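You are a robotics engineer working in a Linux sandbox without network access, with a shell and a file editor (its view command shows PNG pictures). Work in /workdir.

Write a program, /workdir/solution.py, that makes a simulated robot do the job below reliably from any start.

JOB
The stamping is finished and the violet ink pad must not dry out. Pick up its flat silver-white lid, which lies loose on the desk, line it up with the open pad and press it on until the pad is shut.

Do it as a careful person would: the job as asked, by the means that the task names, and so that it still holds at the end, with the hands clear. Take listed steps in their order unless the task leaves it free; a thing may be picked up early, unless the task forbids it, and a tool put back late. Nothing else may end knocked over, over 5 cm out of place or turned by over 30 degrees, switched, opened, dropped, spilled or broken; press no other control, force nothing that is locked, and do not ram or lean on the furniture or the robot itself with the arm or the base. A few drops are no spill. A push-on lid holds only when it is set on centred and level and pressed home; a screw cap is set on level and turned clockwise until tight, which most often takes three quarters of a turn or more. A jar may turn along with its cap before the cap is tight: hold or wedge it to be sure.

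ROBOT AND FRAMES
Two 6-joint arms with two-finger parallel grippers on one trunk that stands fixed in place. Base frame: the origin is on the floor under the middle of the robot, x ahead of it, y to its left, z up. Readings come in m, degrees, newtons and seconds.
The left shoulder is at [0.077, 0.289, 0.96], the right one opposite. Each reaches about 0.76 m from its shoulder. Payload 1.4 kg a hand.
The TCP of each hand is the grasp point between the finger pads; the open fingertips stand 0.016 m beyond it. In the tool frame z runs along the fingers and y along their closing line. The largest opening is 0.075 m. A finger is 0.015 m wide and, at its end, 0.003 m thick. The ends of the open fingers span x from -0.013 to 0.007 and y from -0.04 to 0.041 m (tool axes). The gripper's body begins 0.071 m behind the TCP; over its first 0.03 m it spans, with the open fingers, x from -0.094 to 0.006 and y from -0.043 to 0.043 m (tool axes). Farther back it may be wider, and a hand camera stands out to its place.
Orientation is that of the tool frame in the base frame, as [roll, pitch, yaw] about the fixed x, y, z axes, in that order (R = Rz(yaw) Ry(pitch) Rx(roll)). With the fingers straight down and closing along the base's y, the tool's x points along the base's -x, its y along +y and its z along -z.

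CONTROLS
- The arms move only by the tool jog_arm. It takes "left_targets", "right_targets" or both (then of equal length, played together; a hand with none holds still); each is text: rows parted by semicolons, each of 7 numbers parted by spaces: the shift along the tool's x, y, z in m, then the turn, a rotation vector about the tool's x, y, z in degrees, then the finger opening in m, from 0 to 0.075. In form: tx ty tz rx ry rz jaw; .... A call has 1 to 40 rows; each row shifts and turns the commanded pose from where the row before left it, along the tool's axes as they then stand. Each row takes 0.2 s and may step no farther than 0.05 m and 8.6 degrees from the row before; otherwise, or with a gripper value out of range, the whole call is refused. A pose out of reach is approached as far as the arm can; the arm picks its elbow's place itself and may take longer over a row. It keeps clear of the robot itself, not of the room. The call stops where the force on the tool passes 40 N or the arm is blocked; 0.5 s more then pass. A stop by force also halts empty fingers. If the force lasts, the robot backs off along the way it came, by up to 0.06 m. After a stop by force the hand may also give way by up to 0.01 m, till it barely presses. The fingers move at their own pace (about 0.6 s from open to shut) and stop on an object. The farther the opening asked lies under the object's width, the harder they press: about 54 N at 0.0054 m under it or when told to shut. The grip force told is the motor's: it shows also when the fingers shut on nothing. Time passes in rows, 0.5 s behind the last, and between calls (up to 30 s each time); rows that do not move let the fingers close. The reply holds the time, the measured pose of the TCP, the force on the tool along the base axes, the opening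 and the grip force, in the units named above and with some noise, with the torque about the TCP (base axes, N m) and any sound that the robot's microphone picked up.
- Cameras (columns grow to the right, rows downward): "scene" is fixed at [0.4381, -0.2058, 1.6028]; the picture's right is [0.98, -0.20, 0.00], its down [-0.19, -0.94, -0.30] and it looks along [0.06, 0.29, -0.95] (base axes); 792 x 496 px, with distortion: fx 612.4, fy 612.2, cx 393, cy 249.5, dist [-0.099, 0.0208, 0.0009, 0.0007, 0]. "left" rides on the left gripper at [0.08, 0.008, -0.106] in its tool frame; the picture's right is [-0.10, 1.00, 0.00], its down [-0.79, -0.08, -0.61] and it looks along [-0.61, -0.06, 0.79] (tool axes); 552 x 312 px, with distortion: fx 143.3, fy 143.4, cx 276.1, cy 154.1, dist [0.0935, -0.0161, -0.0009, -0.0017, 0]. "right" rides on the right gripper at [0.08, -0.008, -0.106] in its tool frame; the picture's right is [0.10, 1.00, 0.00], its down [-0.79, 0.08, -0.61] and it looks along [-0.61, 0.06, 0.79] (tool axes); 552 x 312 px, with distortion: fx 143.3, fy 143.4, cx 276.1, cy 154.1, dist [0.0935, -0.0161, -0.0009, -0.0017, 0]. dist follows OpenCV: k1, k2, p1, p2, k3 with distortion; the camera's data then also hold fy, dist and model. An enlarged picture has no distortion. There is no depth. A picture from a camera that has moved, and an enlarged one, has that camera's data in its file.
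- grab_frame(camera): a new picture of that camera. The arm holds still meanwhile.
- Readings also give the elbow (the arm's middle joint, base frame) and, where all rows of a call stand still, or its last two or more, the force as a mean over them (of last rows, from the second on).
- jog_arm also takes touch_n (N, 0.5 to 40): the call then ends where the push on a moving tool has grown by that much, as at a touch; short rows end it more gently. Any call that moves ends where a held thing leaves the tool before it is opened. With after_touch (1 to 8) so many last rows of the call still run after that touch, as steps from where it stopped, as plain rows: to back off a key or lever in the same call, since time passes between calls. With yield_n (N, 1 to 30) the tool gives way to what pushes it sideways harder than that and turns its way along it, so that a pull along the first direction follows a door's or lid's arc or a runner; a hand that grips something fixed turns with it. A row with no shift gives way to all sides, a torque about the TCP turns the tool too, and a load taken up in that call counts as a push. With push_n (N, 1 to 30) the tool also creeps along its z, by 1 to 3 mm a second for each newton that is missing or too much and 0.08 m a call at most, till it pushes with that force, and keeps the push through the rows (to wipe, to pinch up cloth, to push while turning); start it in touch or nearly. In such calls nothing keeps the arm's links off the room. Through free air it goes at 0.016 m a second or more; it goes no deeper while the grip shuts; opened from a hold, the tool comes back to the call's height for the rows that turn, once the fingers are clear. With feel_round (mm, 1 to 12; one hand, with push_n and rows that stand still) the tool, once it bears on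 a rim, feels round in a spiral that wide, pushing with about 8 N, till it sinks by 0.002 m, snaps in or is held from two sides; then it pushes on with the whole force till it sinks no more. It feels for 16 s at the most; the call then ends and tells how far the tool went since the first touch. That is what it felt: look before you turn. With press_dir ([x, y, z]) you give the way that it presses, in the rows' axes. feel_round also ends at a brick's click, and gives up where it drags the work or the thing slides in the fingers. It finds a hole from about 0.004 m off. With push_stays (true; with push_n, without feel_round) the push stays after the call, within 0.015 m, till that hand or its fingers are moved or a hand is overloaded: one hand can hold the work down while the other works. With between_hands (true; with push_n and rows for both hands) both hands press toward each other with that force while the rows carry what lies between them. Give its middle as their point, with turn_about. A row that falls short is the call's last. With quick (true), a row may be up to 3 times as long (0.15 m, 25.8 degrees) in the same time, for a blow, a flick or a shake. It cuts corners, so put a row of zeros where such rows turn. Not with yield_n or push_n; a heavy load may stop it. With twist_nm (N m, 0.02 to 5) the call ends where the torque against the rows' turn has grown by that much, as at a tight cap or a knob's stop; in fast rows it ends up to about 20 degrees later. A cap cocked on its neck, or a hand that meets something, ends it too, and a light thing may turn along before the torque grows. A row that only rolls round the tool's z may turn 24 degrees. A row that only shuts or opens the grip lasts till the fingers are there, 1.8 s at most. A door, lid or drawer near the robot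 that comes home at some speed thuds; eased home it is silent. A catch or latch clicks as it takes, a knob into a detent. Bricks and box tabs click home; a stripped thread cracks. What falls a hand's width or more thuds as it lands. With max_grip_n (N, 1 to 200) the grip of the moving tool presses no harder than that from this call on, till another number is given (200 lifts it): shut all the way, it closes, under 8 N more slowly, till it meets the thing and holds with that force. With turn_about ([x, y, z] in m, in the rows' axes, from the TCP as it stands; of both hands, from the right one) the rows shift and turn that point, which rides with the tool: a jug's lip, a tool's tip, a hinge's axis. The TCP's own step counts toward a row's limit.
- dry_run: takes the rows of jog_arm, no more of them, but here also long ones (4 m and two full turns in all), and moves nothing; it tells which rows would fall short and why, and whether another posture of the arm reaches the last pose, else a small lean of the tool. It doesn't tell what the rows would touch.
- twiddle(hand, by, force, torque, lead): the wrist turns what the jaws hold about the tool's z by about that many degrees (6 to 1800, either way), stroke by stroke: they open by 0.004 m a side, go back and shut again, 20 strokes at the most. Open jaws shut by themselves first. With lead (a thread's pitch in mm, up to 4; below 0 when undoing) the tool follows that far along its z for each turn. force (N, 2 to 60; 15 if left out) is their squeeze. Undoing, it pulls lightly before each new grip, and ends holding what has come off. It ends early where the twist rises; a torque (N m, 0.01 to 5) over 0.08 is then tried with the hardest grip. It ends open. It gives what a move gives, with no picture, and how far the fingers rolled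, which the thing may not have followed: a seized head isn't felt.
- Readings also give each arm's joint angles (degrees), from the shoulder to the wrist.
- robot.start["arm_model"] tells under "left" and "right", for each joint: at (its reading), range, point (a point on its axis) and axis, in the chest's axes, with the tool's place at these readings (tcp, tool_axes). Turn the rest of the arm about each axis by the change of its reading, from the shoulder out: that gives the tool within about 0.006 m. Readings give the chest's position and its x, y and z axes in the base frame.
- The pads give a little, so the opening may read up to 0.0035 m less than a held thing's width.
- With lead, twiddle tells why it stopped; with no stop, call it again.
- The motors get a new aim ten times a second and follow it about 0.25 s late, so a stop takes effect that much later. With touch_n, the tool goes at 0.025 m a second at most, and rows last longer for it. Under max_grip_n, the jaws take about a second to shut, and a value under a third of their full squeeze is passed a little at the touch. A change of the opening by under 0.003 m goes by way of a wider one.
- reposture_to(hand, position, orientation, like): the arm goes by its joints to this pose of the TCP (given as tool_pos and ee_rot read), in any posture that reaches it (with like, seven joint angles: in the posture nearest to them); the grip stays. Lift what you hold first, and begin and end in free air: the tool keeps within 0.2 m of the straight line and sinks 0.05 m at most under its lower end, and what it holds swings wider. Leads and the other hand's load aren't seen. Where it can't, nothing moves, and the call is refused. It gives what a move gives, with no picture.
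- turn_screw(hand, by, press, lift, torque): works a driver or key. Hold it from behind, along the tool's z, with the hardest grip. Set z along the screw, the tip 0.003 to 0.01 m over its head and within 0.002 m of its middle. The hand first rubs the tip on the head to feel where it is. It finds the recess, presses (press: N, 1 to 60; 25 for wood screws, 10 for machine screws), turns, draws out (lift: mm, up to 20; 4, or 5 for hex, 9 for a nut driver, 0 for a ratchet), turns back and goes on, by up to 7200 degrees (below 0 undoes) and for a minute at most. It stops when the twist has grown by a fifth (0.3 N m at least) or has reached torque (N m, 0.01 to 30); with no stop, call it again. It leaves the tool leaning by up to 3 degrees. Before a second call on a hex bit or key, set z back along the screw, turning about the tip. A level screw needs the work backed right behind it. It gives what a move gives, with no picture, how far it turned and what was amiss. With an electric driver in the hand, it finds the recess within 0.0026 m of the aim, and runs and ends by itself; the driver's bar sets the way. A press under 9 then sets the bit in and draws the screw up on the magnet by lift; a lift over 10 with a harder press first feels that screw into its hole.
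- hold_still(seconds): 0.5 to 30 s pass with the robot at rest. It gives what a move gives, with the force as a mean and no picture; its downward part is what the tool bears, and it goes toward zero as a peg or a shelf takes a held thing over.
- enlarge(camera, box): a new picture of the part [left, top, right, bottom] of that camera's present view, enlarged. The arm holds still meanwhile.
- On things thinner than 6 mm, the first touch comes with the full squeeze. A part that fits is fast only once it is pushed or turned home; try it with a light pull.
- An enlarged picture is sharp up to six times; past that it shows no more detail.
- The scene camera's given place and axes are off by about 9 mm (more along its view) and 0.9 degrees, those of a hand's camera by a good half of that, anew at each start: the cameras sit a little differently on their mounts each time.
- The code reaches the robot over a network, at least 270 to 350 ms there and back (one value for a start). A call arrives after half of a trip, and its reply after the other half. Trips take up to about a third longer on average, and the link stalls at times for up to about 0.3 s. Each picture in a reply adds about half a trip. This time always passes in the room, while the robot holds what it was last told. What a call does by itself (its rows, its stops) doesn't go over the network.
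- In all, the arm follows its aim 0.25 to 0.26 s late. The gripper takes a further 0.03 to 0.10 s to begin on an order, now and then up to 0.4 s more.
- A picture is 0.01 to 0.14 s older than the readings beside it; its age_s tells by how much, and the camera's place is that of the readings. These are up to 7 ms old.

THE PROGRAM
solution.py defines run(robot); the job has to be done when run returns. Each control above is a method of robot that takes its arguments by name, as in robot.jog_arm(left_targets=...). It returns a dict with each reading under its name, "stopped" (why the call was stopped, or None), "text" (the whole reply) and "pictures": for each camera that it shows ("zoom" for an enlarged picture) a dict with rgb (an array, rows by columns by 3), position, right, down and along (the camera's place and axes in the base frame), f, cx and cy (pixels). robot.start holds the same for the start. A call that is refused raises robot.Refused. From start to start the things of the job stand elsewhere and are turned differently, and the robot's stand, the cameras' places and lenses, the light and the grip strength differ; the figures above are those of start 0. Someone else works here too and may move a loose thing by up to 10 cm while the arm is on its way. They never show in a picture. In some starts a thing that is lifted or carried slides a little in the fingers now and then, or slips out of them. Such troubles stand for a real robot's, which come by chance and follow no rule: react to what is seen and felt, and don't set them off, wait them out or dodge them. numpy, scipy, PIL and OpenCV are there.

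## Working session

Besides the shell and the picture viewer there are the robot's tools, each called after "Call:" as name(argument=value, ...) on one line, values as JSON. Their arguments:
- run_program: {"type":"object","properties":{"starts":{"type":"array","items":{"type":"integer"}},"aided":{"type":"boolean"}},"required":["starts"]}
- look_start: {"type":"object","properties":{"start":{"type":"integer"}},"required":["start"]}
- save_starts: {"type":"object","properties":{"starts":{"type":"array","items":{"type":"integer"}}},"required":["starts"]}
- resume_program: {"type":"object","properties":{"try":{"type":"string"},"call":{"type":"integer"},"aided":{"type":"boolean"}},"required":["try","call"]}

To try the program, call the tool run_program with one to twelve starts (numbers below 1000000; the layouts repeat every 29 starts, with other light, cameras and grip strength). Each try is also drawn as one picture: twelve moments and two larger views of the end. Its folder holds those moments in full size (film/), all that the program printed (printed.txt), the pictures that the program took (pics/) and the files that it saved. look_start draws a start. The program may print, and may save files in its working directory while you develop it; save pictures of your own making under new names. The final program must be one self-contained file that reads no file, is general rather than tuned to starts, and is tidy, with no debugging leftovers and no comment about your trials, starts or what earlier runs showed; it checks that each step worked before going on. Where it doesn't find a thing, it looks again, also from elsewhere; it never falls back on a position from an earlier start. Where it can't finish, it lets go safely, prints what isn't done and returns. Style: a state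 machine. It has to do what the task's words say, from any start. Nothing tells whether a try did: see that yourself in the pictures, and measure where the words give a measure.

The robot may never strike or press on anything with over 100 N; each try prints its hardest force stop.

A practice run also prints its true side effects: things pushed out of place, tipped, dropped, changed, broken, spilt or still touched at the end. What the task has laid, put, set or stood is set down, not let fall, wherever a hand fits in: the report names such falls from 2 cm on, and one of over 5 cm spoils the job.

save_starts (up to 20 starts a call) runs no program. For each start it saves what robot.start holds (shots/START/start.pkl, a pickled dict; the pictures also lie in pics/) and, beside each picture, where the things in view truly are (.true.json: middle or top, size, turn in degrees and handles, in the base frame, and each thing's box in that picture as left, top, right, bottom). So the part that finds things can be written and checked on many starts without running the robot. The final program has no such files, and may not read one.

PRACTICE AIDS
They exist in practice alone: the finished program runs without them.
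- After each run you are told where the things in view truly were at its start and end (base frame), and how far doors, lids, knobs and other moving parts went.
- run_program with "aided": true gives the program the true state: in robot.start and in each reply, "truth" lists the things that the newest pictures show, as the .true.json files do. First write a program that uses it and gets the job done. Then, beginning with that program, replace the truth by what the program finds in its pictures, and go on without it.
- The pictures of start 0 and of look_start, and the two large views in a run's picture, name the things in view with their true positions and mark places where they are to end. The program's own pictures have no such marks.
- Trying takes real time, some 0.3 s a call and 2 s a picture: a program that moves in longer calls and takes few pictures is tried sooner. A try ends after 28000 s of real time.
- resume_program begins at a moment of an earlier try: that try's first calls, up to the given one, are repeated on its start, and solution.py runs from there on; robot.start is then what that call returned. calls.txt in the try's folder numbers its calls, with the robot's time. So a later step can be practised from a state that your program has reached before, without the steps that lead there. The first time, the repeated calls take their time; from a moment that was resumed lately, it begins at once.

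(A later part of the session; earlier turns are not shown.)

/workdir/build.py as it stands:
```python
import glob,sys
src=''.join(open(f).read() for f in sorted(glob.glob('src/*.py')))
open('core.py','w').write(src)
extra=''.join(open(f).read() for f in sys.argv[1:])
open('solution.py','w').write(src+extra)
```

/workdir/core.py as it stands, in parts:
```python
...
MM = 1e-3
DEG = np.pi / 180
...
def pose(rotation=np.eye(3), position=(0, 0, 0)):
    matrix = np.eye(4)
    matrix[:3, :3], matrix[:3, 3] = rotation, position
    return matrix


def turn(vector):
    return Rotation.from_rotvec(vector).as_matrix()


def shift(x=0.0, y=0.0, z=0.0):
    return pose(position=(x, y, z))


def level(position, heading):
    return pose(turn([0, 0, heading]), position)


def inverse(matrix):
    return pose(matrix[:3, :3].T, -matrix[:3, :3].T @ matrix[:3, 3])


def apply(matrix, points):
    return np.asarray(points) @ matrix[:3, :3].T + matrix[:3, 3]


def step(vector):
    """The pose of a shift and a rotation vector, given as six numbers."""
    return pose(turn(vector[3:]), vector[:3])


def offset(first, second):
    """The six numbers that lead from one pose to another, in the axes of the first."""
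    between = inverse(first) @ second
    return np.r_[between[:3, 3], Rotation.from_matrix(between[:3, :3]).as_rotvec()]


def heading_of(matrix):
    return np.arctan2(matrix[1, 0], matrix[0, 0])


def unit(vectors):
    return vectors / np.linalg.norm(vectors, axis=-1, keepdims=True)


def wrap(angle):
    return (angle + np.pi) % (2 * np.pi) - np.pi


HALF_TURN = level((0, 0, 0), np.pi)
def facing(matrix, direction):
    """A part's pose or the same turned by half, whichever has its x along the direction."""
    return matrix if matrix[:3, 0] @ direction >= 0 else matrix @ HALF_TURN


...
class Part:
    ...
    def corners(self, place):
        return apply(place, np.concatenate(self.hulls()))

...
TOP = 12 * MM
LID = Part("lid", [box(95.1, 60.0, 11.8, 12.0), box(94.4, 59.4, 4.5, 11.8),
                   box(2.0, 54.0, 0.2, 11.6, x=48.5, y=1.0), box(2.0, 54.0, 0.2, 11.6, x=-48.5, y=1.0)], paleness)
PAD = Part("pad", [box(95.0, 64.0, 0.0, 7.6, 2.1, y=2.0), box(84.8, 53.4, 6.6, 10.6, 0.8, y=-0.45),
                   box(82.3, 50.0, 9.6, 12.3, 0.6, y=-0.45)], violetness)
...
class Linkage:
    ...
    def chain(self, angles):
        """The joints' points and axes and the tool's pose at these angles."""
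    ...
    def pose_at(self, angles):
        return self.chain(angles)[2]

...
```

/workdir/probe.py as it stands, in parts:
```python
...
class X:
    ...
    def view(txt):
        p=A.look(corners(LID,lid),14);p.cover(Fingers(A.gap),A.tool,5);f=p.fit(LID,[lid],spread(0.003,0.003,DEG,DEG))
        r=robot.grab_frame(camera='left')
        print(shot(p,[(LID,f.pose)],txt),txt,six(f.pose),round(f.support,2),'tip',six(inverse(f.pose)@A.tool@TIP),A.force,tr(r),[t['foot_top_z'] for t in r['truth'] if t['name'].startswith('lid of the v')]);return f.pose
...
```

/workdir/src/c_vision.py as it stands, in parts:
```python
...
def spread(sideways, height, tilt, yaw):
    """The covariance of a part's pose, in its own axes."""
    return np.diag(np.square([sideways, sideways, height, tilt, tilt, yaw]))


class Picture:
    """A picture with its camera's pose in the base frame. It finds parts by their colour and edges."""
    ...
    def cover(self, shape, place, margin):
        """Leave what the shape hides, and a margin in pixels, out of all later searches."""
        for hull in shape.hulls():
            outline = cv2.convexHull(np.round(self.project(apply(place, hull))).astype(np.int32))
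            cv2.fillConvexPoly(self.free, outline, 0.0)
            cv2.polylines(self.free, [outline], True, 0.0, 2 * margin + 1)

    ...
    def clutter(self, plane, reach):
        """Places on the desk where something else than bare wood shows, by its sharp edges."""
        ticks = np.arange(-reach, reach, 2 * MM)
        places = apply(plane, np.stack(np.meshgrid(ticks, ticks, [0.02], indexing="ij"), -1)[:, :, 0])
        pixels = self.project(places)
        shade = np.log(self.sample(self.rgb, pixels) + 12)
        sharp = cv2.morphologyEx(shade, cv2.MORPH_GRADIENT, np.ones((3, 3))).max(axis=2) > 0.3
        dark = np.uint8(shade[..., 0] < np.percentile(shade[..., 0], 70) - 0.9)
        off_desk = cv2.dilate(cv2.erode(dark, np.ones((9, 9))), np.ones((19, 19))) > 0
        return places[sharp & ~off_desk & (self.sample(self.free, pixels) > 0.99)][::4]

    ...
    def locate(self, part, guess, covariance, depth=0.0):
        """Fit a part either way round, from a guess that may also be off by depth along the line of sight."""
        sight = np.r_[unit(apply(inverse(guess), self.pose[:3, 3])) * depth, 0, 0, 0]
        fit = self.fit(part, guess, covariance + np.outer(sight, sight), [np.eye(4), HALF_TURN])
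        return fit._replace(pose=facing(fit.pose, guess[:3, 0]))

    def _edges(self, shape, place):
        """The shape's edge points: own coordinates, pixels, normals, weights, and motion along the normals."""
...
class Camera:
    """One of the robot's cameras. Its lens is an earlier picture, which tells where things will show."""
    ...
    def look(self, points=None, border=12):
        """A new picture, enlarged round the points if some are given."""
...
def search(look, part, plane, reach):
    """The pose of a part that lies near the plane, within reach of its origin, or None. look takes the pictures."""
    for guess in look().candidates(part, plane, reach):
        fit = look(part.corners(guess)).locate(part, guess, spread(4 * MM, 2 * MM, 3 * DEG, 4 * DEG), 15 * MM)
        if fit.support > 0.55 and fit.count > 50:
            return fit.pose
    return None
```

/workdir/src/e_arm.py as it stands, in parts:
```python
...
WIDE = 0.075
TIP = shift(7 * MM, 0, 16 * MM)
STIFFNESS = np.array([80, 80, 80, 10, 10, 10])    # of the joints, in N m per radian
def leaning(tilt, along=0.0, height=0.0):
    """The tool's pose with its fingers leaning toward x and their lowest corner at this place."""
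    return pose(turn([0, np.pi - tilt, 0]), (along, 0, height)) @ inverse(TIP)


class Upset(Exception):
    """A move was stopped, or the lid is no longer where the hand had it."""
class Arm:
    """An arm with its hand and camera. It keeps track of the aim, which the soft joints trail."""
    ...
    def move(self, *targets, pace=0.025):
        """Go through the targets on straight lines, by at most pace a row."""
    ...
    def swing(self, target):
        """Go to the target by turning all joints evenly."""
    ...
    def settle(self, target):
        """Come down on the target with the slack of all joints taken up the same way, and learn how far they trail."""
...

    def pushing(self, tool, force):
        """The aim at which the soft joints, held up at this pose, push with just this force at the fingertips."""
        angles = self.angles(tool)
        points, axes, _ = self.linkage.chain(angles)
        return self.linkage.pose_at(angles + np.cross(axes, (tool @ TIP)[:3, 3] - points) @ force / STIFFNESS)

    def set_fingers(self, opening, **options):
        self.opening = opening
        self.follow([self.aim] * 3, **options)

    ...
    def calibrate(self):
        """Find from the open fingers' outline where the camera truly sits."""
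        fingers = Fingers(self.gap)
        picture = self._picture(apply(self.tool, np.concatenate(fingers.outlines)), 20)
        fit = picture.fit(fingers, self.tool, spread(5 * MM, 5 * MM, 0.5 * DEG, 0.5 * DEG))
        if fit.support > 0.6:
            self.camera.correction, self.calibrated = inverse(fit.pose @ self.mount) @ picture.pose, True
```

View /workdir/mine/a.png

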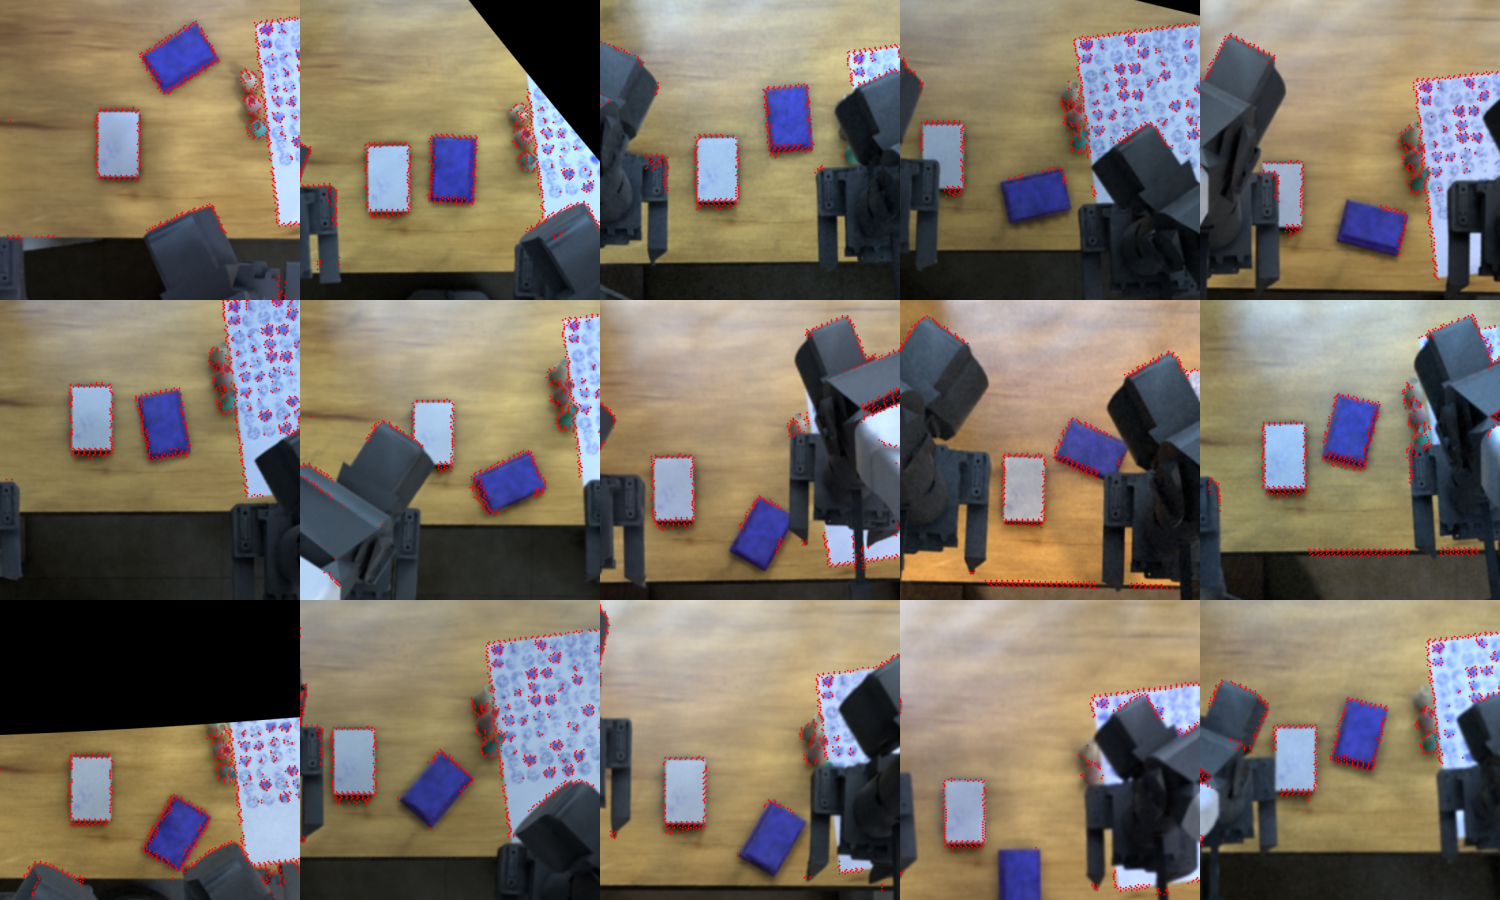

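```bash
cd /workdir && sed -i 's/.max(axis=2) > 0.3$/.max(axis=2) > 0.26/' src/c_vision.py && cat > src/f_plan.py <<'E'


# ---------------------------------------------------------------- planning

Plan = namedtuple("Plan", "arm grip lid pad")
GRIP_HEIGHT = 7 * MM
END = 47.5 * MM     # from the middle of the lid to the inside of its end walls
SHUT = 4.5 * MM     # how far the shut lid's frame lies above the pad's


def inclined(x, y, z, pitch=0.0):
    """The lid's pose in the pad's frame, shifted by this much at its near wall and with its far end raised."""
    return shift(x - END, y, z) @ pose(turn([0, -pitch, 0])) @ shift(END)


def distance(first, second):
    return np.linalg.norm((first - second)[:2, 3])


def crowding(clutter, place, length, width):
    """From 0 to 1, how surely something else stands on the desk under a rectangle round this place."""
    inside = (abs(apply(inverse(place), clutter)[:, :2]) < [length / 2, width / 2]).all(axis=1)
    return min(inside.sum() / 8, 1)


def room_over(arm, place, grip):
    """The least room that the arm's joints have in working on a part with this grip."""
    return min(arm.room(place @ grip), arm.room(shift(z=0.05) @ place @ grip))


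def worth(arm, place, grip, clutter):
    """How well a grip suits a place, by the joints' room and by keeping a low camera off the clutter."""
    room, camera = room_over(arm, place, grip), (grip @ arm.mount)[:3, 3]
    risk = crowding(clutter, place @ pose(position=camera), 0.1, 0.1) * max(0.1 - camera[2], 0)
    return min(room, 28 * DEG) - 12 * risk if room > 8 * DEG else -np.inf


def choose_plan(arms, lid, pad, clutter):
    """The best arm and grip, and the lid's and the pad's pose as that hand faces them; None if out of reach.

    Leaning fingers reach farther and let the camera see under the lid, but they bring the camera down.
    """
    best, best_score = None, -np.inf
    for arm, tilt, along in product(arms, np.arange(15, 45, 3) * DEG, (-5 * MM, -18 * MM, -30 * MM)):
        grip = leaning(tilt, along, GRIP_HEIGHT)
        for start, end in product((lid, lid @ HALF_TURN), (pad, pad @ HALF_TURN)):
            score = (min(worth(arm, place, grip, clutter) for place in (start, end)) + 5 * along
                     - 0.4 * abs(tilt - 30 * DEG) - 0.02 * abs(wrap(heading_of(end) - heading_of(start))))
            if score > best_score:
                best, best_score = Plan(arm, grip, start, end), score
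    return best


def choose_view(arm, pad, grip, clutter):
    """Where to hold the lid, in the pad's frame, so that the camera sees the pad beside it."""
    def cost(view):
        return (crowding(clutter, pad @ view, 0.14, 0.12) + 8 * max(15 * DEG - arm.room(pad @ view @ grip), 0)
                - 4 * view[0, 3] - 8 * abs(view[1, 3]) + 0.5 * distance(pad @ view @ grip, arm.tool))
    return min((shift(x, y, 0.032) for x in (0, -0.02, -0.04) for y in (-0.06, -0.04, 0.04, 0.06)), key=cost)
E
cat > src/g_job.py <<'E'


# ---------------------------------------------------------------- the job

DESK = level((0.52, 0.0, 0.76), 0)      # where to search; the cameras measure the true height
PARKS = {"left": level((0.19, 0.26, 0.98), -10 * DEG), "right": level((0.19, -0.28, 0.98), 5 * DEG)}
LOOKOUTS = {"left": level((0.47, 0.08, 0.87), -20 * DEG), "right": level((0.47, -0.08, 0.89), 20 * DEG)}
SHORT = -3.5 * MM   # the lid comes down this far short of the pad's middle, so that its near wall passes the pad
PITCH = 3.5 * DEG   # and with its far end raised, so that the far wall can slide over the pad's end
MOST_VISITS = 12


class Job:
    """The state machine. Each state is a method that gives the next one.

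    lid and pad are the parts' poses as last seen, with x pointing the way the hand faces them.
    """

    def __init__(self, robot):
        self.robot = robot
        self.arms = [Arm(robot, side) for side in PARKS]
        self.overhead = Camera(robot, "scene")
        self.arm = self.arms[0]
        self.lid = self.pad = self.home = self.grip = self.view = None
        self.held = None                # the lid's pose in the tool frame, while the hand holds it
        self.clutter = np.zeros((0, 3))
        self.shut = False

    def run(self):
        state, visits = self.survey, Counter()
        while state:
            visits[state.__name__] += 1
            if visits[state.__name__] > MOST_VISITS:
                state = self.withdraw
            try:
                state = state()
            except (Upset, self.robot.Refused):
                state = self.recover if state != self.withdraw else None
        print("The pad is shut." if self.shut else "Not done: the lid could not be pressed home on the pad.")

    # states

    def survey(self):
        """Find both parts from overhead, else with the hands' cameras."""
        self.park()
        lid, pad = (search(self.overhead.look, part, DESK, 0.28) for part in (LID, PAD))
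        picture = self.overhead.look()
        for arm in self.arms:
            if lid is None or pad is None:
                self.arm = arm
                arm.swing(LOOKOUTS[arm.side] @ leaning(15 * DEG))
                arm.calibrate()
                lid, pad = (search(arm.look, part, DESK, 0.28) if place is None else place
                            for part, place in ((LID, lid), (PAD, pad)))
                self.park()
        self.pad = self.pad if pad is None else pad
        if lid is None or self.pad is None:
            return self.survey
        self.lid, self.pad = (level((*place[:2, 3], DESK[2, 3]), heading_of(place)) for place in (lid, self.pad))
        if self.home is None:
            picture.cover(LID, self.lid, 9)
            picture.cover(PAD, self.pad, 9)
            self.home, self.clutter = self.lid, picture.clutter(DESK, 0.28)
        return self.plan

    def plan(self):
        """Choose the arm and the grip, and bring that hand over the lid."""
        plan = choose_plan(self.arms, self.lid, self.pad, self.clutter)
        if plan is None:
            return self.withdraw
        self.arm, self.grip, self.lid, self.pad = plan
        self.arm.swing(shift(z=0.11) @ self.lid @ self.grip)
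        return self.approach

    def approach(self):
        """Find the lid with the hand's camera."""
        arm = self.arm
        arm.move(shift(z=0.065) @ self.lid @ self.grip)
        arm.calibrate()
        lid = search(arm.look, LID, self.lid, 0.1)
        if lid is None or not arm.calibrated or distance(lid, self.lid) > 0.045:
            return self.recover
        self.pad = shift(z=lid[2, 3] - self.lid[2, 3]) @ self.pad
        self.lid = facing(lid, self.lid[:3, 0])
        return self.grasp

    def grasp(self):
        """Come down step by step with a finger on each long side of the lid, grip it and lift it a little."""
        arm = self.arm
        for height in (0.05, 0.025, 0, 0, 0, 0):
            arm.settle(self.lid @ shift(z=height) @ self.grip)
            self.watch_lid()
            miss = (inverse(self.lid) @ arm.tool @ TIP - self.grip @ TIP)[:3, 3]
            if height == 0 and (abs(miss) < np.array([4, 4, 1.2]) * MM).all():
                break
        arm.set_fingers(0.0, max_grip_n=40)
        self.held = inverse(arm.tool) @ self.lid
        self.watch_lid()
        arm.move(shift(z=0.035) @ arm.aim, pace=0.012)
        self.watch_lid()
        return self.carry

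    def carry(self):
        """Hold the lid beside the pad and find the pad with the hand's camera."""
        arm, grip = self.arm, inverse(self.held)
        self.view = choose_view(arm, self.pad, grip, self.clutter)
        self.fly(self.pad @ self.view)
        self.watch_lid()
        pad = search(self.look_past_lid, PAD, self.pad, 0.18)
        if pad is None:
            return self.put_back
        moved = distance(pad, self.pad) > 0.03
        self.pad = facing(pad, self.pad[:3, 0])
        if room_over(arm, self.pad, grip) < 0:
            return self.put_back
        return self.carry if moved else self.align

    def align(self):
        """Hover over the pad until the lid is in line with it."""
        side = np.sign(self.view[1, 3])
        self.hover(inclined(SHORT, side * 0.03, 0.026, PITCH), 3 * MM, DEG)
        for _ in range(8):
            x, y, _, roll, _, yaw = self.hover(inclined(SHORT, 0, 0.017, PITCH), 1.5 * MM, 0.4 * DEG)
            if abs(x) < 2 * MM and abs(y) < 0.8 * MM and abs(roll) < DEG and abs(yaw) < DEG:
                break
        return self.seat

    def seat(self):
        """Set the near end down, slide it against the pad's end, lower the far end and press."""
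        arm = self.arm
        arm.snapped = False
        x, y, z = self.near_wall()
        self.lead(inclined(x, y, z, PITCH), inclined(x, y, SHUT - 3 * MM, PITCH))
        self.watch_both(0.7 * MM, 0.3 * DEG)
        x = self.near_wall()[0]
        self.lead(inclined(x, 0, 0, PITCH), inclined(2 * MM, 0, -2 * MM, PITCH))
        self.watch_both(1.5 * MM, 0.3 * DEG)
        self.lead(inclined(0, 0, 0, PITCH), inclined(1 * MM, 0, -2 * MM))
        self.watch_both(1.5 * MM, 0.3 * DEG)
        arm.press(-self.pad[:3, 2], 12)
        self.watch_both(1.5 * MM, 0.3 * DEG)
        if arm.snapped:
            return self.release
        arm.move(shift(z=0.03) @ arm.aim, pace=0.006)
        self.watch_lid()
        return self.carry

    def release(self):
        self.let_go()
        return self.press

    def press(self):
        """Press the middle of the lid home with the shut fingertips."""
        arm = self.arm
        self.watch_lid()
        arm.set_fingers(0.0)
        finger = pose(self.grip[:3, :3], (0, 0, TOP + 5 * MM)) @ inverse(TIP)
        for _ in range(2):
            arm.settle(self.lid @ finger)
            self.watch_lid()
        arm.move(self.lid @ shift(z=-0.005) @ inverse(self.lid) @ arm.aim, pace=0.002)
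        arm.press(-self.lid[:3, 2], 14)
        arm.move(shift(z=0.05) @ arm.aim, pace=0.006)
        arm.set_fingers(WIDE)
        self.watch_lid()
        self.shut = True
        return self.withdraw

    def put_back(self):
        """Lay the lid on the desk again, clear of the pad, to begin afresh."""
        self.lay_down()
        return self.survey

    def recover(self):
        """After something unforeseen: go on if the hand still holds the lid, else begin afresh."""
        arm = self.arm
        if not self.holding():
            self.held, arm.opening = None, WIDE
        arm.move(shift(z=0.025) @ arm.aim, pace=0.008)
        return self.put_back if self.holding() else self.survey

    def withdraw(self):
        if self.holding():
            self.lay_down()
        self.park()

    # steps that the states share

    def holding(self):
        return self.held is not None and 0.054 < self.arm.gap < 0.064

    def park(self):
        for arm in self.arms:
            arm.opening = WIDE
            rise = DESK[2, 3] + 0.13 - arm.aim[2, 3]
            if rise > 0:
                arm.move(shift(z=rise) @ arm.aim)
            arm.swing(PARKS[arm.side] @ leaning(0))

    def fly(self, place):
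        """Carry the lid to a place: low, so that it could not fall far, unless something stands in the way."""
        arm, end = self.arm, place @ inverse(self.held)
        way = [arm.aim @ step(offset(arm.aim, end) * share) for share in np.linspace(0, 1, 9)]
        if any(crowding(self.clutter, tool @ self.held, 0.11, 0.08) == 1 for tool in way[1:-1]):
            arm.move(*(shift(z=0.028) @ tool for tool in (way[0], end)), end, pace=0.015)
        else:
            arm.move(end, pace=0.015)

    def hover(self, place, shift_doubt, turn_doubt):
        """Hold the lid at a place in the pad's frame. Gives how far it is seen to be off."""
        self.arm.settle(self.pad @ place @ inverse(self.held))
        self.watch_both(shift_doubt, turn_doubt)
        return offset(self.pad @ place, self.lid)

    def near_wall(self):
        """How far the lid's near wall is from the foot of the pad's near end."""
        return (inverse(self.pad @ shift(-END)) @ self.lid @ shift(-END))[:3, 3]

    def lead(self, start, end):
        """Move the aim as the lid would go from one pose in the pad's frame to another."""
        self.arm.move(self.pad @ end @ inverse(self.pad @ start) @ self.arm.aim, pace=0.002)

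    def lay_down(self):
        away = unit((self.home - self.pad)[:3, 3] * [1, 1, 0]) * max(0.125 - distance(self.home, self.pad), 0)
        place = facing(shift(*away) @ self.home, self.lid[:3, 0])
        place[2, 3] = self.pad[2, 3]
        self.fly(shift(z=0.03) @ place)
        self.arm.move(shift(z=-0.008) @ place @ inverse(self.held), pace=0.004)
        self.let_go()

    def let_go(self):
        """Open the fingers without leaning on anything, and rise."""
        arm = self.arm
        self.lid, self.held = arm.tool @ self.held, None
        arm.set_fingers(0.072)
        arm.move(shift(z=0.045) @ arm.aim, pace=0.008)

    def look_past_lid(self, points=None):
        picture = self.arm.look(points)
        picture.cover(LID, self.arm.tool @ self.held, 4)
        return picture

    def watch_lid(self, others=()):
        """Measure the lid anew, held or lying. Gives the picture."""
        arm = self.arm
        if self.held is not None:
            if not self.holding():
                raise Upset("the lid is not in the hand")
            self.lid = arm.tool @ self.held
        picture = arm.look([*LID.corners(self.lid), *others])
        for doubt in (1, 3):
            fit = picture.locate(LID, self.lid, spread(3 * MM, 3 * MM, 2 * DEG, DEG) * doubt ** 2)
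            if fit.support > 0.55:
                self.lid = fit.pose
                self.held = None if self.held is None else inverse(arm.tool) @ self.lid
                return picture
        raise Upset("the lid is not where it was")

    def watch_both(self, shift_doubt, turn_doubt):
        """Measure the held lid and what shows of the pad under it."""
        picture = self.watch_lid(PAD.corners(self.pad))
        picture.cover(LID, self.lid, 2)
        fit = picture.locate(PAD, self.pad, spread(shift_doubt, 0.6 * shift_doubt, turn_doubt, 1.5 * turn_doubt))
        if fit.support < 0.4 and fit.count > 20:
            raise Upset("the pad is not where it was")
        self.pad = fit.pose


def run(robot):
    Job(robot).run()
E
python3 - <<'E'
s=open('/workdir/src/e_arm.py').read()
s=s.replace('''    def pushing(self, tool, force):
        """The aim at which the soft joints, held up at this pose, push with just this force at the fingertips."""
        angles = self.angles(tool)
        points, axes, _ = self.linkage.chain(angles)
        return self.linkage.pose_at(angles + np.cross(axes, (tool @ TIP)[:3, 3] - points) @ force / STIFFNESS)
''','''    def press(self, direction, force):
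        """Push with the fingertips, or what they hold, and ease off again.

        Each joint's aim leads by its share of the force, so that the push has no sideways part.
        """
        angles = self.angles(self.tool)
        points, axes, _ = self.linkage.chain(angles)
        lead = np.cross(axes, (self.tool @ TIP)[:3, 3] - points) @ direction / STIFFNESS
        ramp = np.linspace(2, force, 9)
        forces = [*ramp, force, force, force, *ramp[::-1], 0]
        self.move(*(self.linkage.pose_at(angles + lead * newtons) for newtons in forces))
''')
open('/workdir/src/e_arm.py','w').write(s)
E
cat > devlib.py <<'E'


# ======== dev ========
import pickle,time,sys
np.set_printoptions(precision=1,suppress=True,linewidth=200)
def six(T): return np.r_[T[:3,3]*1e3,Rotation.from_matrix(T[:3,:3]).as_euler('xyz',degrees=True)].round(1)
def sixd(v): return np.r_[v[:3]*1e3,np.degrees(v[3:])].round(1)
def fm(v): return '['+' '.join('%.1f'%x for x in v)+']'
def draw(pic,items,s=1.5,txt='',flip=True):
    im=(255*np.clip(pic.rgb[:,:,::-1]/max(150,np.percentile(pic.rgb,99)),0,1)**0.5).astype(np.uint8)
    im[cv2.morphologyEx(pic.free,cv2.MORPH_GRADIENT,np.ones((2,2)))>0]=(0,160,0)
    im=cv2.resize(im,None,fx=s,fy=s,interpolation=cv2.INTER_CUBIC)
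    for sh,T,*col in items:
        for u in pic._edges(sh,T)[1]:
            if abs(u).max()<3000: cv2.circle(im,tuple(np.round((u*s+(s-1)/2)*16).astype(int).tolist()),18,col[0] if col else (0,0,255),-1,cv2.LINE_AA,4)
    if flip: im=im[::-1,::-1].copy()
    cv2.putText(im,txt,(5,50),0,0.8,(0,255,255),2)
    return im
class D: n=0;job=None;state='';truth=None;log=[];out=open('log.txt','w',buffering=1);time=0;states=[];pic=None;items=[]
def say(*a): print(*a,file=D.out)
def tr():
    return ' '.join('%s(%d %d %d y%d t%d)'%(t['name'][:3],*np.round(np.array(t['centre'])*1e3),t['yaw']+90,t['tilt']) for t in (D.truth or []) if 'violet' in t['name'])
_fit=Picture.fit
def _lfit(self,shape,guess,*a,**k):
    f=_fit(self,shape,guess,*a,**k)
    if D.pic is not self: D.n+=1;D.pic=self;D.items=[]
    D.items.append((shape,f.pose,(0,255,255) if shape is PAD else (0,0,255)))
    cv2.imwrite('d%03d.jpg'%D.n,draw(self,D.items,txt='%d %s'%(D.n,D.state)),[1,80])
    j=D.job;name=getattr(shape,'name','fingers');x=''
    F=facing(f.pose,guess[:3,0])
    if shape is LID and j.grip is not None: x='tip '+fm(six(inverse(F)@j.arm.tool@TIP)[[0,1,2,4]])
    if shape is PAD and j.held is not None:
        e=offset(F@shift(-END),j.lid@shift(-END));x='WALL '+fm(sixd(e))+' F'+fm(j.arm.force)
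    say('  ',D.n,name,fm(six(f.pose)),'s%.2f n%d'%(f.support,f.count),x,tr() if shape is PAD or j.held is None else '')
    return f
Picture.fit=_lfit
class Spy:
    def __init__(s,r): s.r=r;s.start=r.start;s.Refused=r.Refused
    def __getattr__(s,k):
        def call(**kw):
            try: o=getattr(s.r,k)(**kw)
            except s.r.Refused as e: say('   REFUSED',k,e);print('REFUSED',e);raise
            if o.get('truth'): D.truth=o['truth']
            D.time=o.get('time',D.time)
            if o.get('heard'): say('   HEARD',k,o['heard']);D.states.append('<%s>'%o['heard'])
            if o.get('stopped'): say('   STOPPED',o['stopped']);D.states.append('<stop:%s>'%o['stopped'][:60])
            return o
        return call
def _wrap(name):
    f=getattr(Job,name)
    def g(self):
        D.state=name;say(name.upper(),'t=%.0f'%D.time);D.states.append(name)
        try: r=f(self)
        except Upset as e: say('   UPSET',e);D.states.append('<%s>'%str(e)[:30]);raise
        if name=='plan' and self.grip is not None:
            t='%s tilt %.0f along %.0f head %.0f'%(self.arm.side,six(self.grip@TIP)[4],six(self.grip@TIP)[0],heading_of(self.pad)/DEG);say('   PLAN',t);D.states.append('(%s)'%t)
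        return r
    g.__name__=name;setattr(Job,name,g)
for _n in 'survey plan fetch approach grasp carry align seat release press inspect put_back recover withdraw'.split():
    if hasattr(Job,_n): _wrap(_n)
def run(robot):
    D.job=Job(Spy(robot))
    try: D.job.run()
    finally: print(' '.join(D.states),'t=%.0f'%D.time)
E
python3 build.py devlib.py && python3 -c "import solution" && rm -f log.txt
```

```text
(no output)
```

Call:
run_program(starts=[8,39], aided=true)

```text
start 8: the program ran to its end; ended at 890 s after 487 calls; force stops 0; side effects: none; picture: runs/012_start8/film.png
truly, at the start (base frame, m): violet ink pad middle [0.413, -0.049, 0.766], turned 60.0 degrees; lid of the violet ink pad middle [0.48, 0.08, 0.766], turned -90.0 degrees; teal smile stamp middle [0.503, -0.123, 0.782], turned -90.0 degrees; cover of the teal stamp middle [0.503, -0.123, 0.763], turned -90.0 degrees; pink wink stamp middle [0.538, -0.115, 0.782], turned -50.0 degrees; cover of the pink stamp middle [0.538, -0.115, 0.763], turned -50.0 degrees; cream heart stamp middle [0.571, -0.109, 0.782], turned -100.0 degrees; half stamped sheet middle [0.523, -0.241, 0.76], its own corners [[0.363, -0.155, 0.76], [0.389, -0.364, 0.76], [0.684, -0.327, 0.76], [0.658, -0.119, 0.761]], 100% lying open; cover of the cream stamp middle [0.571, -0.109, 0.763], turned -100.0 degrees
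truly, at the end (base frame, m): violet ink pad middle [0.428, -0.012, 0.766], turned 60.0 degrees; lid of the violet ink pad middle [0.482, 0.103, 0.766], turned -88.0 degrees; half stamped sheet middle [0.523, -0.241, 0.76], its own corners [[0.363, -0.155, 0.76], [0.389, -0.364, 0.76], [0.684, -0.327, 0.76], [0.658, -0.119, 0.761]], 100% lying open; teal smile stamp middle [0.503, -0.123, 0.782], turned -90.0 degrees; cover of the teal stamp middle [0.503, -0.123, 0.763], turned -90.0 degrees; pink wink stamp middle [0.538, -0.115, 0.782], turned -50.0 degrees; cover of the pink stamp middle [0.538, -0.115, 0.763], turned -50.0 degrees
Not done: the lid could not be pressed home on the pad.
survey plan (left tilt 30 along -5 head -30) approach grasp carry align seat <the pad is not where it was> recover put_back survey plan (left tilt 30 along -5 head -30) approach grasp carry align seat <the pad is not where it was> recover put_back survey plan (left tilt 30 along -5 head -31) approach grasp carry align <the pad is not where it was> recover put_back survey plan (left tilt 30 along -5 head -31) approach grasp carry align seat carry align seat carry align seat <the pad is not where it was> recover put_back survey plan (left tilt 30 along -5 head -27) approach grasp carry align seat <the pad is not where it was> recover put_back survey plan (left tilt 30 along -5 head -30) approach grasp carry align <the pad is not where it was> recover put_back survey plan (left tilt 30 along -5 head -30) approach grasp carry align seat <the pad is not where it was> recover put_back survey plan (left tilt 30 along -5 head -29) approach grasp carry align seat <the pad is not where it was> recover put_back survey plan (left tilt 30 along -5 head -30) approach grasp carry put_back survey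 plan (left tilt 30 along -5 head -30) approach grasp carry align seat <the pad is not where it was> recover put_back survey plan (left tilt 30 along -5 head -30) approach grasp withdraw t=890

start 39: the program ran to its end; ended at 670 s after 362 calls; force stops 0; side effects: violet pad was pushed out of place; picture: runs/012_start39/film.png
truly, at the start (base frame, m): violet ink pad middle [0.535, -0.032, 0.766], turned -85.0 degrees; lid of the violet ink pad middle [0.48, 0.08, 0.766], turned -90.0 degrees; teal smile stamp middle [0.503, -0.123, 0.782], turned -90.0 degrees; cover of the teal stamp middle [0.503, -0.123, 0.763], turned -90.0 degrees; pink wink stamp middle [0.538, -0.115, 0.782], turned -50.0 degrees; cover of the pink stamp middle [0.538, -0.115, 0.763], turned -50.0 degrees; cream heart stamp middle [0.571, -0.109, 0.782], turned -100.0 degrees; cover of the cream stamp middle [0.571, -0.109, 0.763], turned -100.0 degrees; half stamped sheet middle [0.523, -0.241, 0.76], its own corners [[0.363, -0.155, 0.76], [0.389, -0.364, 0.76], [0.684, -0.327, 0.76], [0.658, -0.119, 0.761]], 100% lying open
truly, at the end (base frame, m): violet ink pad middle [0.508, 0.013, 0.766], turned -87.0 degrees; half stamped sheet middle [0.523, -0.241, 0.76], its own corners [[0.363, -0.155, 0.76], [0.389, -0.364, 0.76], [0.684, -0.327, 0.76], [0.658, -0.119, 0.761]], 100% lying open; teal smile stamp middle [0.503, -0.123, 0.782], turned -90.0 degrees; cover of the teal stamp middle [0.503, -0.123, 0.763], turned -90.0 degrees; pink wink stamp middle [0.538, -0.115, 0.782], turned -50.0 degrees; cover of the pink stamp middle [0.538, -0.115, 0.763], turned -50.0 degrees
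The pad is shut.
survey plan (right tilt 30 along -5 head 5) approach grasp carry align seat <the pad is not where it was> recover put_back survey plan (right tilt 30 along -5 head 5) approach grasp carry align seat <the pad is not where it was> recover put_back survey plan (right tilt 30 along -5 head 4) approach grasp carry align <the pad is not where it was> recover put_back survey plan (right tilt 30 along -5 head 1) approach grasp carry align seat <the pad is not where it was> recover put_back survey plan (right tilt 30 along -5 head 0) approach grasp carry align seat <the pad is not where it was> recover put_back survey plan (left tilt 33 along -5 head -0) approach grasp carry align seat <the pad is not where it was> recover put_back survey plan (left tilt 30 along -5 head 4) approach grasp carry align seat <the pad is not where it was> recover put_back survey plan (left tilt 30 along -5 head 3) approach grasp carry align seat <snap> release press withdraw t=670
```

```bash
cd /workdir && sed -n 1,48p runs/012_start39/log.txt | cut -c1-190; echo; sed -n 17,44p runs/012_start8/log.txt | cut -c1-190
```

```text
SURVEY t=0
   1 lid [482.9 66.7 765.8 -0.1 -0.3 -0.4] s0.88 n266  vio(535 -32 766 y5 t0) lid(480 80 766 y0 t0)
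   2 pad [537.4 -48.1 767.2 0.2 -1.9 5.2] s0.71 n298  vio(535 -32 766 y5 t0) lid(480 80 766 y0 t0)
PLAN t=5
   PLAN right tilt 30 along -5 head 5
APPROACH t=16
   3 fingers [477.3 58.2 853.7 179.2 30.0 179.3] s0.92 n128  vio(535 -32 766 y5 t0) lid(480 80 766 y0 t0)
   4 lid [479.6 84.0 760.9 0.6 -0.1 1.1] s0.85 n242 tip [-0.7 -17.2 73.9 29.9] vio(535 -32 766 y5 t0) lid(480 80 766 y0 t0)
GRASP t=17
   5 lid [481.0 82.5 761.1 0.7 -0.1 0.9] s0.85 n242 tip [-5.4 2.8 63.0 30.7] vio(535 -32 766 y5 t0) lid(480 80 766 y0 t0)
   6 lid [481.2 82.7 760.3 0.4 0.3 0.7] s0.81 n242 tip [-4.4 1.9 37.3 30.8] vio(535 -32 766 y5 t0) lid(480 80 766 y0 t0)
   7 lid [481.0 83.0 760.8 0.5 0.0 0.8] s0.80 n242 tip [-4.3 -1.0 8.0 29.9] vio(535 -32 766 y5 t0) lid(480 80 766 y0 t0)
   8 lid [480.9 82.9 761.0 0.5 -0.1 0.8] s0.83 n221 tip [-4.7 -0.0 7.4 29.8] 
   9 lid [474.0 74.4 770.3 -1.4 1.9 0.7] s0.83 n220 tip [-4.7 -0.0 7.4 29.8] 
CARRY t=37
   10 lid [529.4 9.5 783.8 -0.6 0.7 5.0] s0.82 n221 tip [-4.6 -0.1 7.3 29.7] 
   11 pad [536.6 -31.1 761.1 0.0 -0.3 6.2] s0.87 n106 WALL [-2.7 42.2 23.4 -0.6 1.0 -1.2] F[0.6 1.4 -1.0] vio(535 -32 766 y5 t0) lid(528 8 789 y4 t1)
ALIGN t=41
   12 lid [529.7 -1.9 789.6 0.1 -3.9 6.1] s0.88 n215 tip [-4.7 -0.1 7.3 29.6] 
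   12 pad [536.2 -31.6 760.5 0.2 -0.2 6.3] s0.77 n134 WALL [-3.0 30.5 26.0 -0.1 -3.7 -0.2] F[-4.7 -3.1 2.9] vio(535 -32 766 y5 t0) lid(527 -3 796 y5 t4)
   13 lid [531.6 -33.9 778.1 0.1 -3.2 6.0] s0.84 n217 tip [-4.7 0.0 7.3 29.7] 
   13 pad [535.8 -32.0 760.2 0.2 -0.3 6.3] s0.82 n36 WALL [-4.2 -1.0 15.4 -0.1 -3.0 -0.3] F[3.7 4.4 1.1] vio(535 -32 766 y5 t0) lid(529 -35 785 y5 t3)
   14 lid [531.2 -32.1 778.1 0.2 -3.5 6.6] s0.84 n216 tip [-4.6 0.0 7.3 29.7] 
   14 pad [535.7 -32.1 760.2 0.2 -0.3 6.3] s0.94 n26 WALL [-4.3 0.4 15.3 0.0 -3.2 0.3] F[0.8 1.6 1.3] vio(535 -32 766 y5 t0) lid(529 -34 785 y6 t3)
SEAT t=56
   15 lid [531.9 -32.5 767.1 0.1 -3.6 6.4] s0.79 n220 tip [-4.6 0.1 7.3 29.8] 
   15 pad [535.6 -32.0 760.2 0.2 -0.3 6.3] s0.91 n1 WALL [-3.7 -0.2 4.2 -0.1 -3.3 0.1] F[-1.0 -0.3 1.4] vio(535 -31 766 y5 t0) lid(530 -34 774 y6 t3)
   16 lid [538.6 -30.5 766.4 0.5 -4.2 6.6] s0.80 n218 tip [-4.7 -0.0 7.4 29.7] 
   16 pad [536.0 -32.0 760.3 0.2 -0.3 6.3] s0.09 n27 WALL [2.9 1.0 2.8 0.3 -3.9 0.3] F[-5.4 -2.9 1.0] vio(541 -29 766 y5 t0) lid(536 -32 773 y6 t4)
   UPSET the pad is not where it was
RECOVER t=64
PUT_BACK t=68
SURVEY t=77
   17 lid [481.3 62.1 766.0 -0.1 -0.2 -1.4] s0.88 n266 tip [-279.3 -349.2 214.1 0.2] vio(535 -33 766 y5 t0) lid(478 75 766 y-1 t0)
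   18 pad [537.1 -49.3 767.3 0.1 -1.8 5.1] s0.72 n298  vio(535 -33 766 y5 t0) lid(478 75 766 y-1 t0)
PLAN t=84
   PLAN right tilt 30 along -5 head 5
APPROACH t=96
   19 fingers [475.8 64.0 857.5 179.0 30.4 178.1] s0.91 n128  vio(535 -33 766 y5 t0) lid(478 75 766 y-1 t0)
   20 lid [478.3 78.7 760.4 -0.5 -0.2 -0.5] s0.86 n241 tip [0.1 -15.3 79.3 30.2] vio(535 -33 766 y5 t0) lid(478 75 766 y-1 t0)
GRASP t=98
   21 lid [479.5 78.0 761.0 0.4 -0.1 -0.2] s0.85 n242 tip [-6.3 1.1 55.1 30.1] vio(535 -33 766 y5 t0) lid(478 75 766 y-1 t0)
   22 lid [479.8 78.2 760.6 0.3 0.2 -0.3] s0.82 n242 tip [-6.5 -0.2 30.0 30.1] vio(535 -33 766 y5 t0) lid(478 75 766 y-1 t0)
   23 lid [479.5 78.3 760.7 0.4 -0.0 -0.1] s0.80 n240 tip [-5.1 1.1 7.1 29.9] vio(535 -33 766 y5 t0) lid(478 75 766 y-1 t0)
   24 lid [479.7 80.0 760.7 0.5 -0.0 -0.5] s0.82 n219 tip [-4.4 -0.1 7.0 30.1] 
   25 lid [473.3 72.1 773.4 -1.3 1.8 -0.6] s0.83 n219 tip [-4.5 0.0 7.0 30.1] 
CARRY t=117
   26 lid [529.3 8.3 783.0 -0.7 0.9 4.8] s0.81 n219 tip [-4.6 -0.0 7.0 30.0] 

   11 lid [431.2 12.9 787.8 0.3 0.7 -29.4] s0.85 n217 tip [-6.1 0.0 6.6 30.0] 
   12 pad [409.2 -58.7 763.6 0.5 -2.0 -31.0] s0.70 n103 WALL [-17.2 71.6 26.4 -0.2 2.7 1.6] F[3.5 -2.7 -1.0] vio(413 -49 766 y150 t0) lid(433 20 790 y-27 t2)
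ALIGN t=44
   13 lid [420.4 -31.9 793.7 0.5 -5.4 -31.1] s0.87 n213 tip [-6.0 0.1 6.5 29.9] 
   13 pad [411.7 -58.0 763.9 0.4 -1.9 -30.9] s0.68 n116 WALL [-4.9 27.2 26.9 0.1 -3.5 -0.1] F[-1.2 0.2 2.0] vio(413 -49 766 y150 t0) lid(420 -26 796 y-29 t4)
   14 lid [405.8 -55.4 783.1 0.1 -5.4 -31.0] s0.77 n214 tip [-6.0 0.0 6.5 29.9] 
   14 pad [412.4 -57.6 764.1 0.4 -1.9 -30.8] s0.73 n38 WALL [-6.0 -1.3 16.3 -0.2 -3.5 -0.1] F[-0.4 -0.1 1.2] vio(413 -49 766 y150 t0) lid(406 -49 785 y-29 t4)
   15 lid [407.6 -55.0 783.8 0.5 -5.7 -30.9] s0.78 n213 tip [-6.3 0.1 6.6 29.9] 
   15 pad [412.3 -57.7 764.1 0.3 -1.9 -30.8] s0.71 n39 WALL [-4.6 0.2 16.7 0.2 -3.8 -0.1] F[-2.1 1.3 1.8] vio(413 -49 766 y150 t0) lid(408 -48 786 y-29 t4)
SEAT t=60
   16 lid [409.1 -55.2 774.5 0.3 -5.7 -31.0] s0.74 n216 tip [-6.1 0.1 6.5 29.9] 
   16 pad [412.2 -57.8 764.1 0.3 -1.9 -30.7] s0.62 n4 WALL [-3.5 0.9 7.3 -0.0 -3.9 -0.2] F[-1.8 0.6 4.6] vio(414 -51 766 y150 t0) lid(409 -49 777 y-29 t4)
   17 lid [415.6 -60.5 775.0 0.3 -6.4 -31.0] s0.76 n214 tip [-5.9 -0.0 6.4 30.0] 
   17 pad [413.7 -58.9 765.0 0.3 -1.8 -30.7] s0.24 n31 WALL [2.9 -0.2 6.0 -0.1 -4.6 -0.2] F[-4.5 3.3 5.4] vio(420 -55 766 y150 t0) lid(416 -54 777 y-30 t5)
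   UPSET the pad is not where it was
RECOVER t=68
PUT_BACK t=71
SURVEY t=81
   18 lid [463.4 90.7 758.6 0.1 -0.3 0.8] s0.87 n241 tip [-263.9 171.9 221.8 0.0] vio(419 -55 766 y150 t0) lid(472 85 766 y1 t0)
   19 pad [409.8 -48.9 761.7 0.1 1.0 149.7] s0.65 n293  vio(419 -55 766 y150 t0) lid(472 85 766 y1 t0)
PLAN t=86
   PLAN left tilt 30 along -5 head -30
APPROACH t=97
   20 fingers [458.3 88.5 854.7 -179.3 30.0 -179.1] s0.94 n128  vio(419 -55 766 y150 t0) lid(472 85 766 y1 t0)
   21 lid [472.7 79.5 761.8 -0.2 -0.9 -1.0] s0.83 n242 tip [-11.5 8.3 75.6 29.2] vio(419 -55 766 y150 t0) lid(472 85 766 y1 t0)
GRASP t=98
   22 lid [474.2 81.3 760.8 -0.5 -0.5 -0.9] s0.83 n242 tip [-5.6 -3.1 58.6 30.6] vio(419 -55 766 y150 t0) lid(472 85 766 y1 t0)
   23 lid [473.4 81.2 761.3 -0.5 -0.5 -0.9] s0.80 n242 tip [-4.0 -0.8 31.5 29.9] vio(419 -55 766 y150 t0) lid(472 85 766 y1 t0)
```

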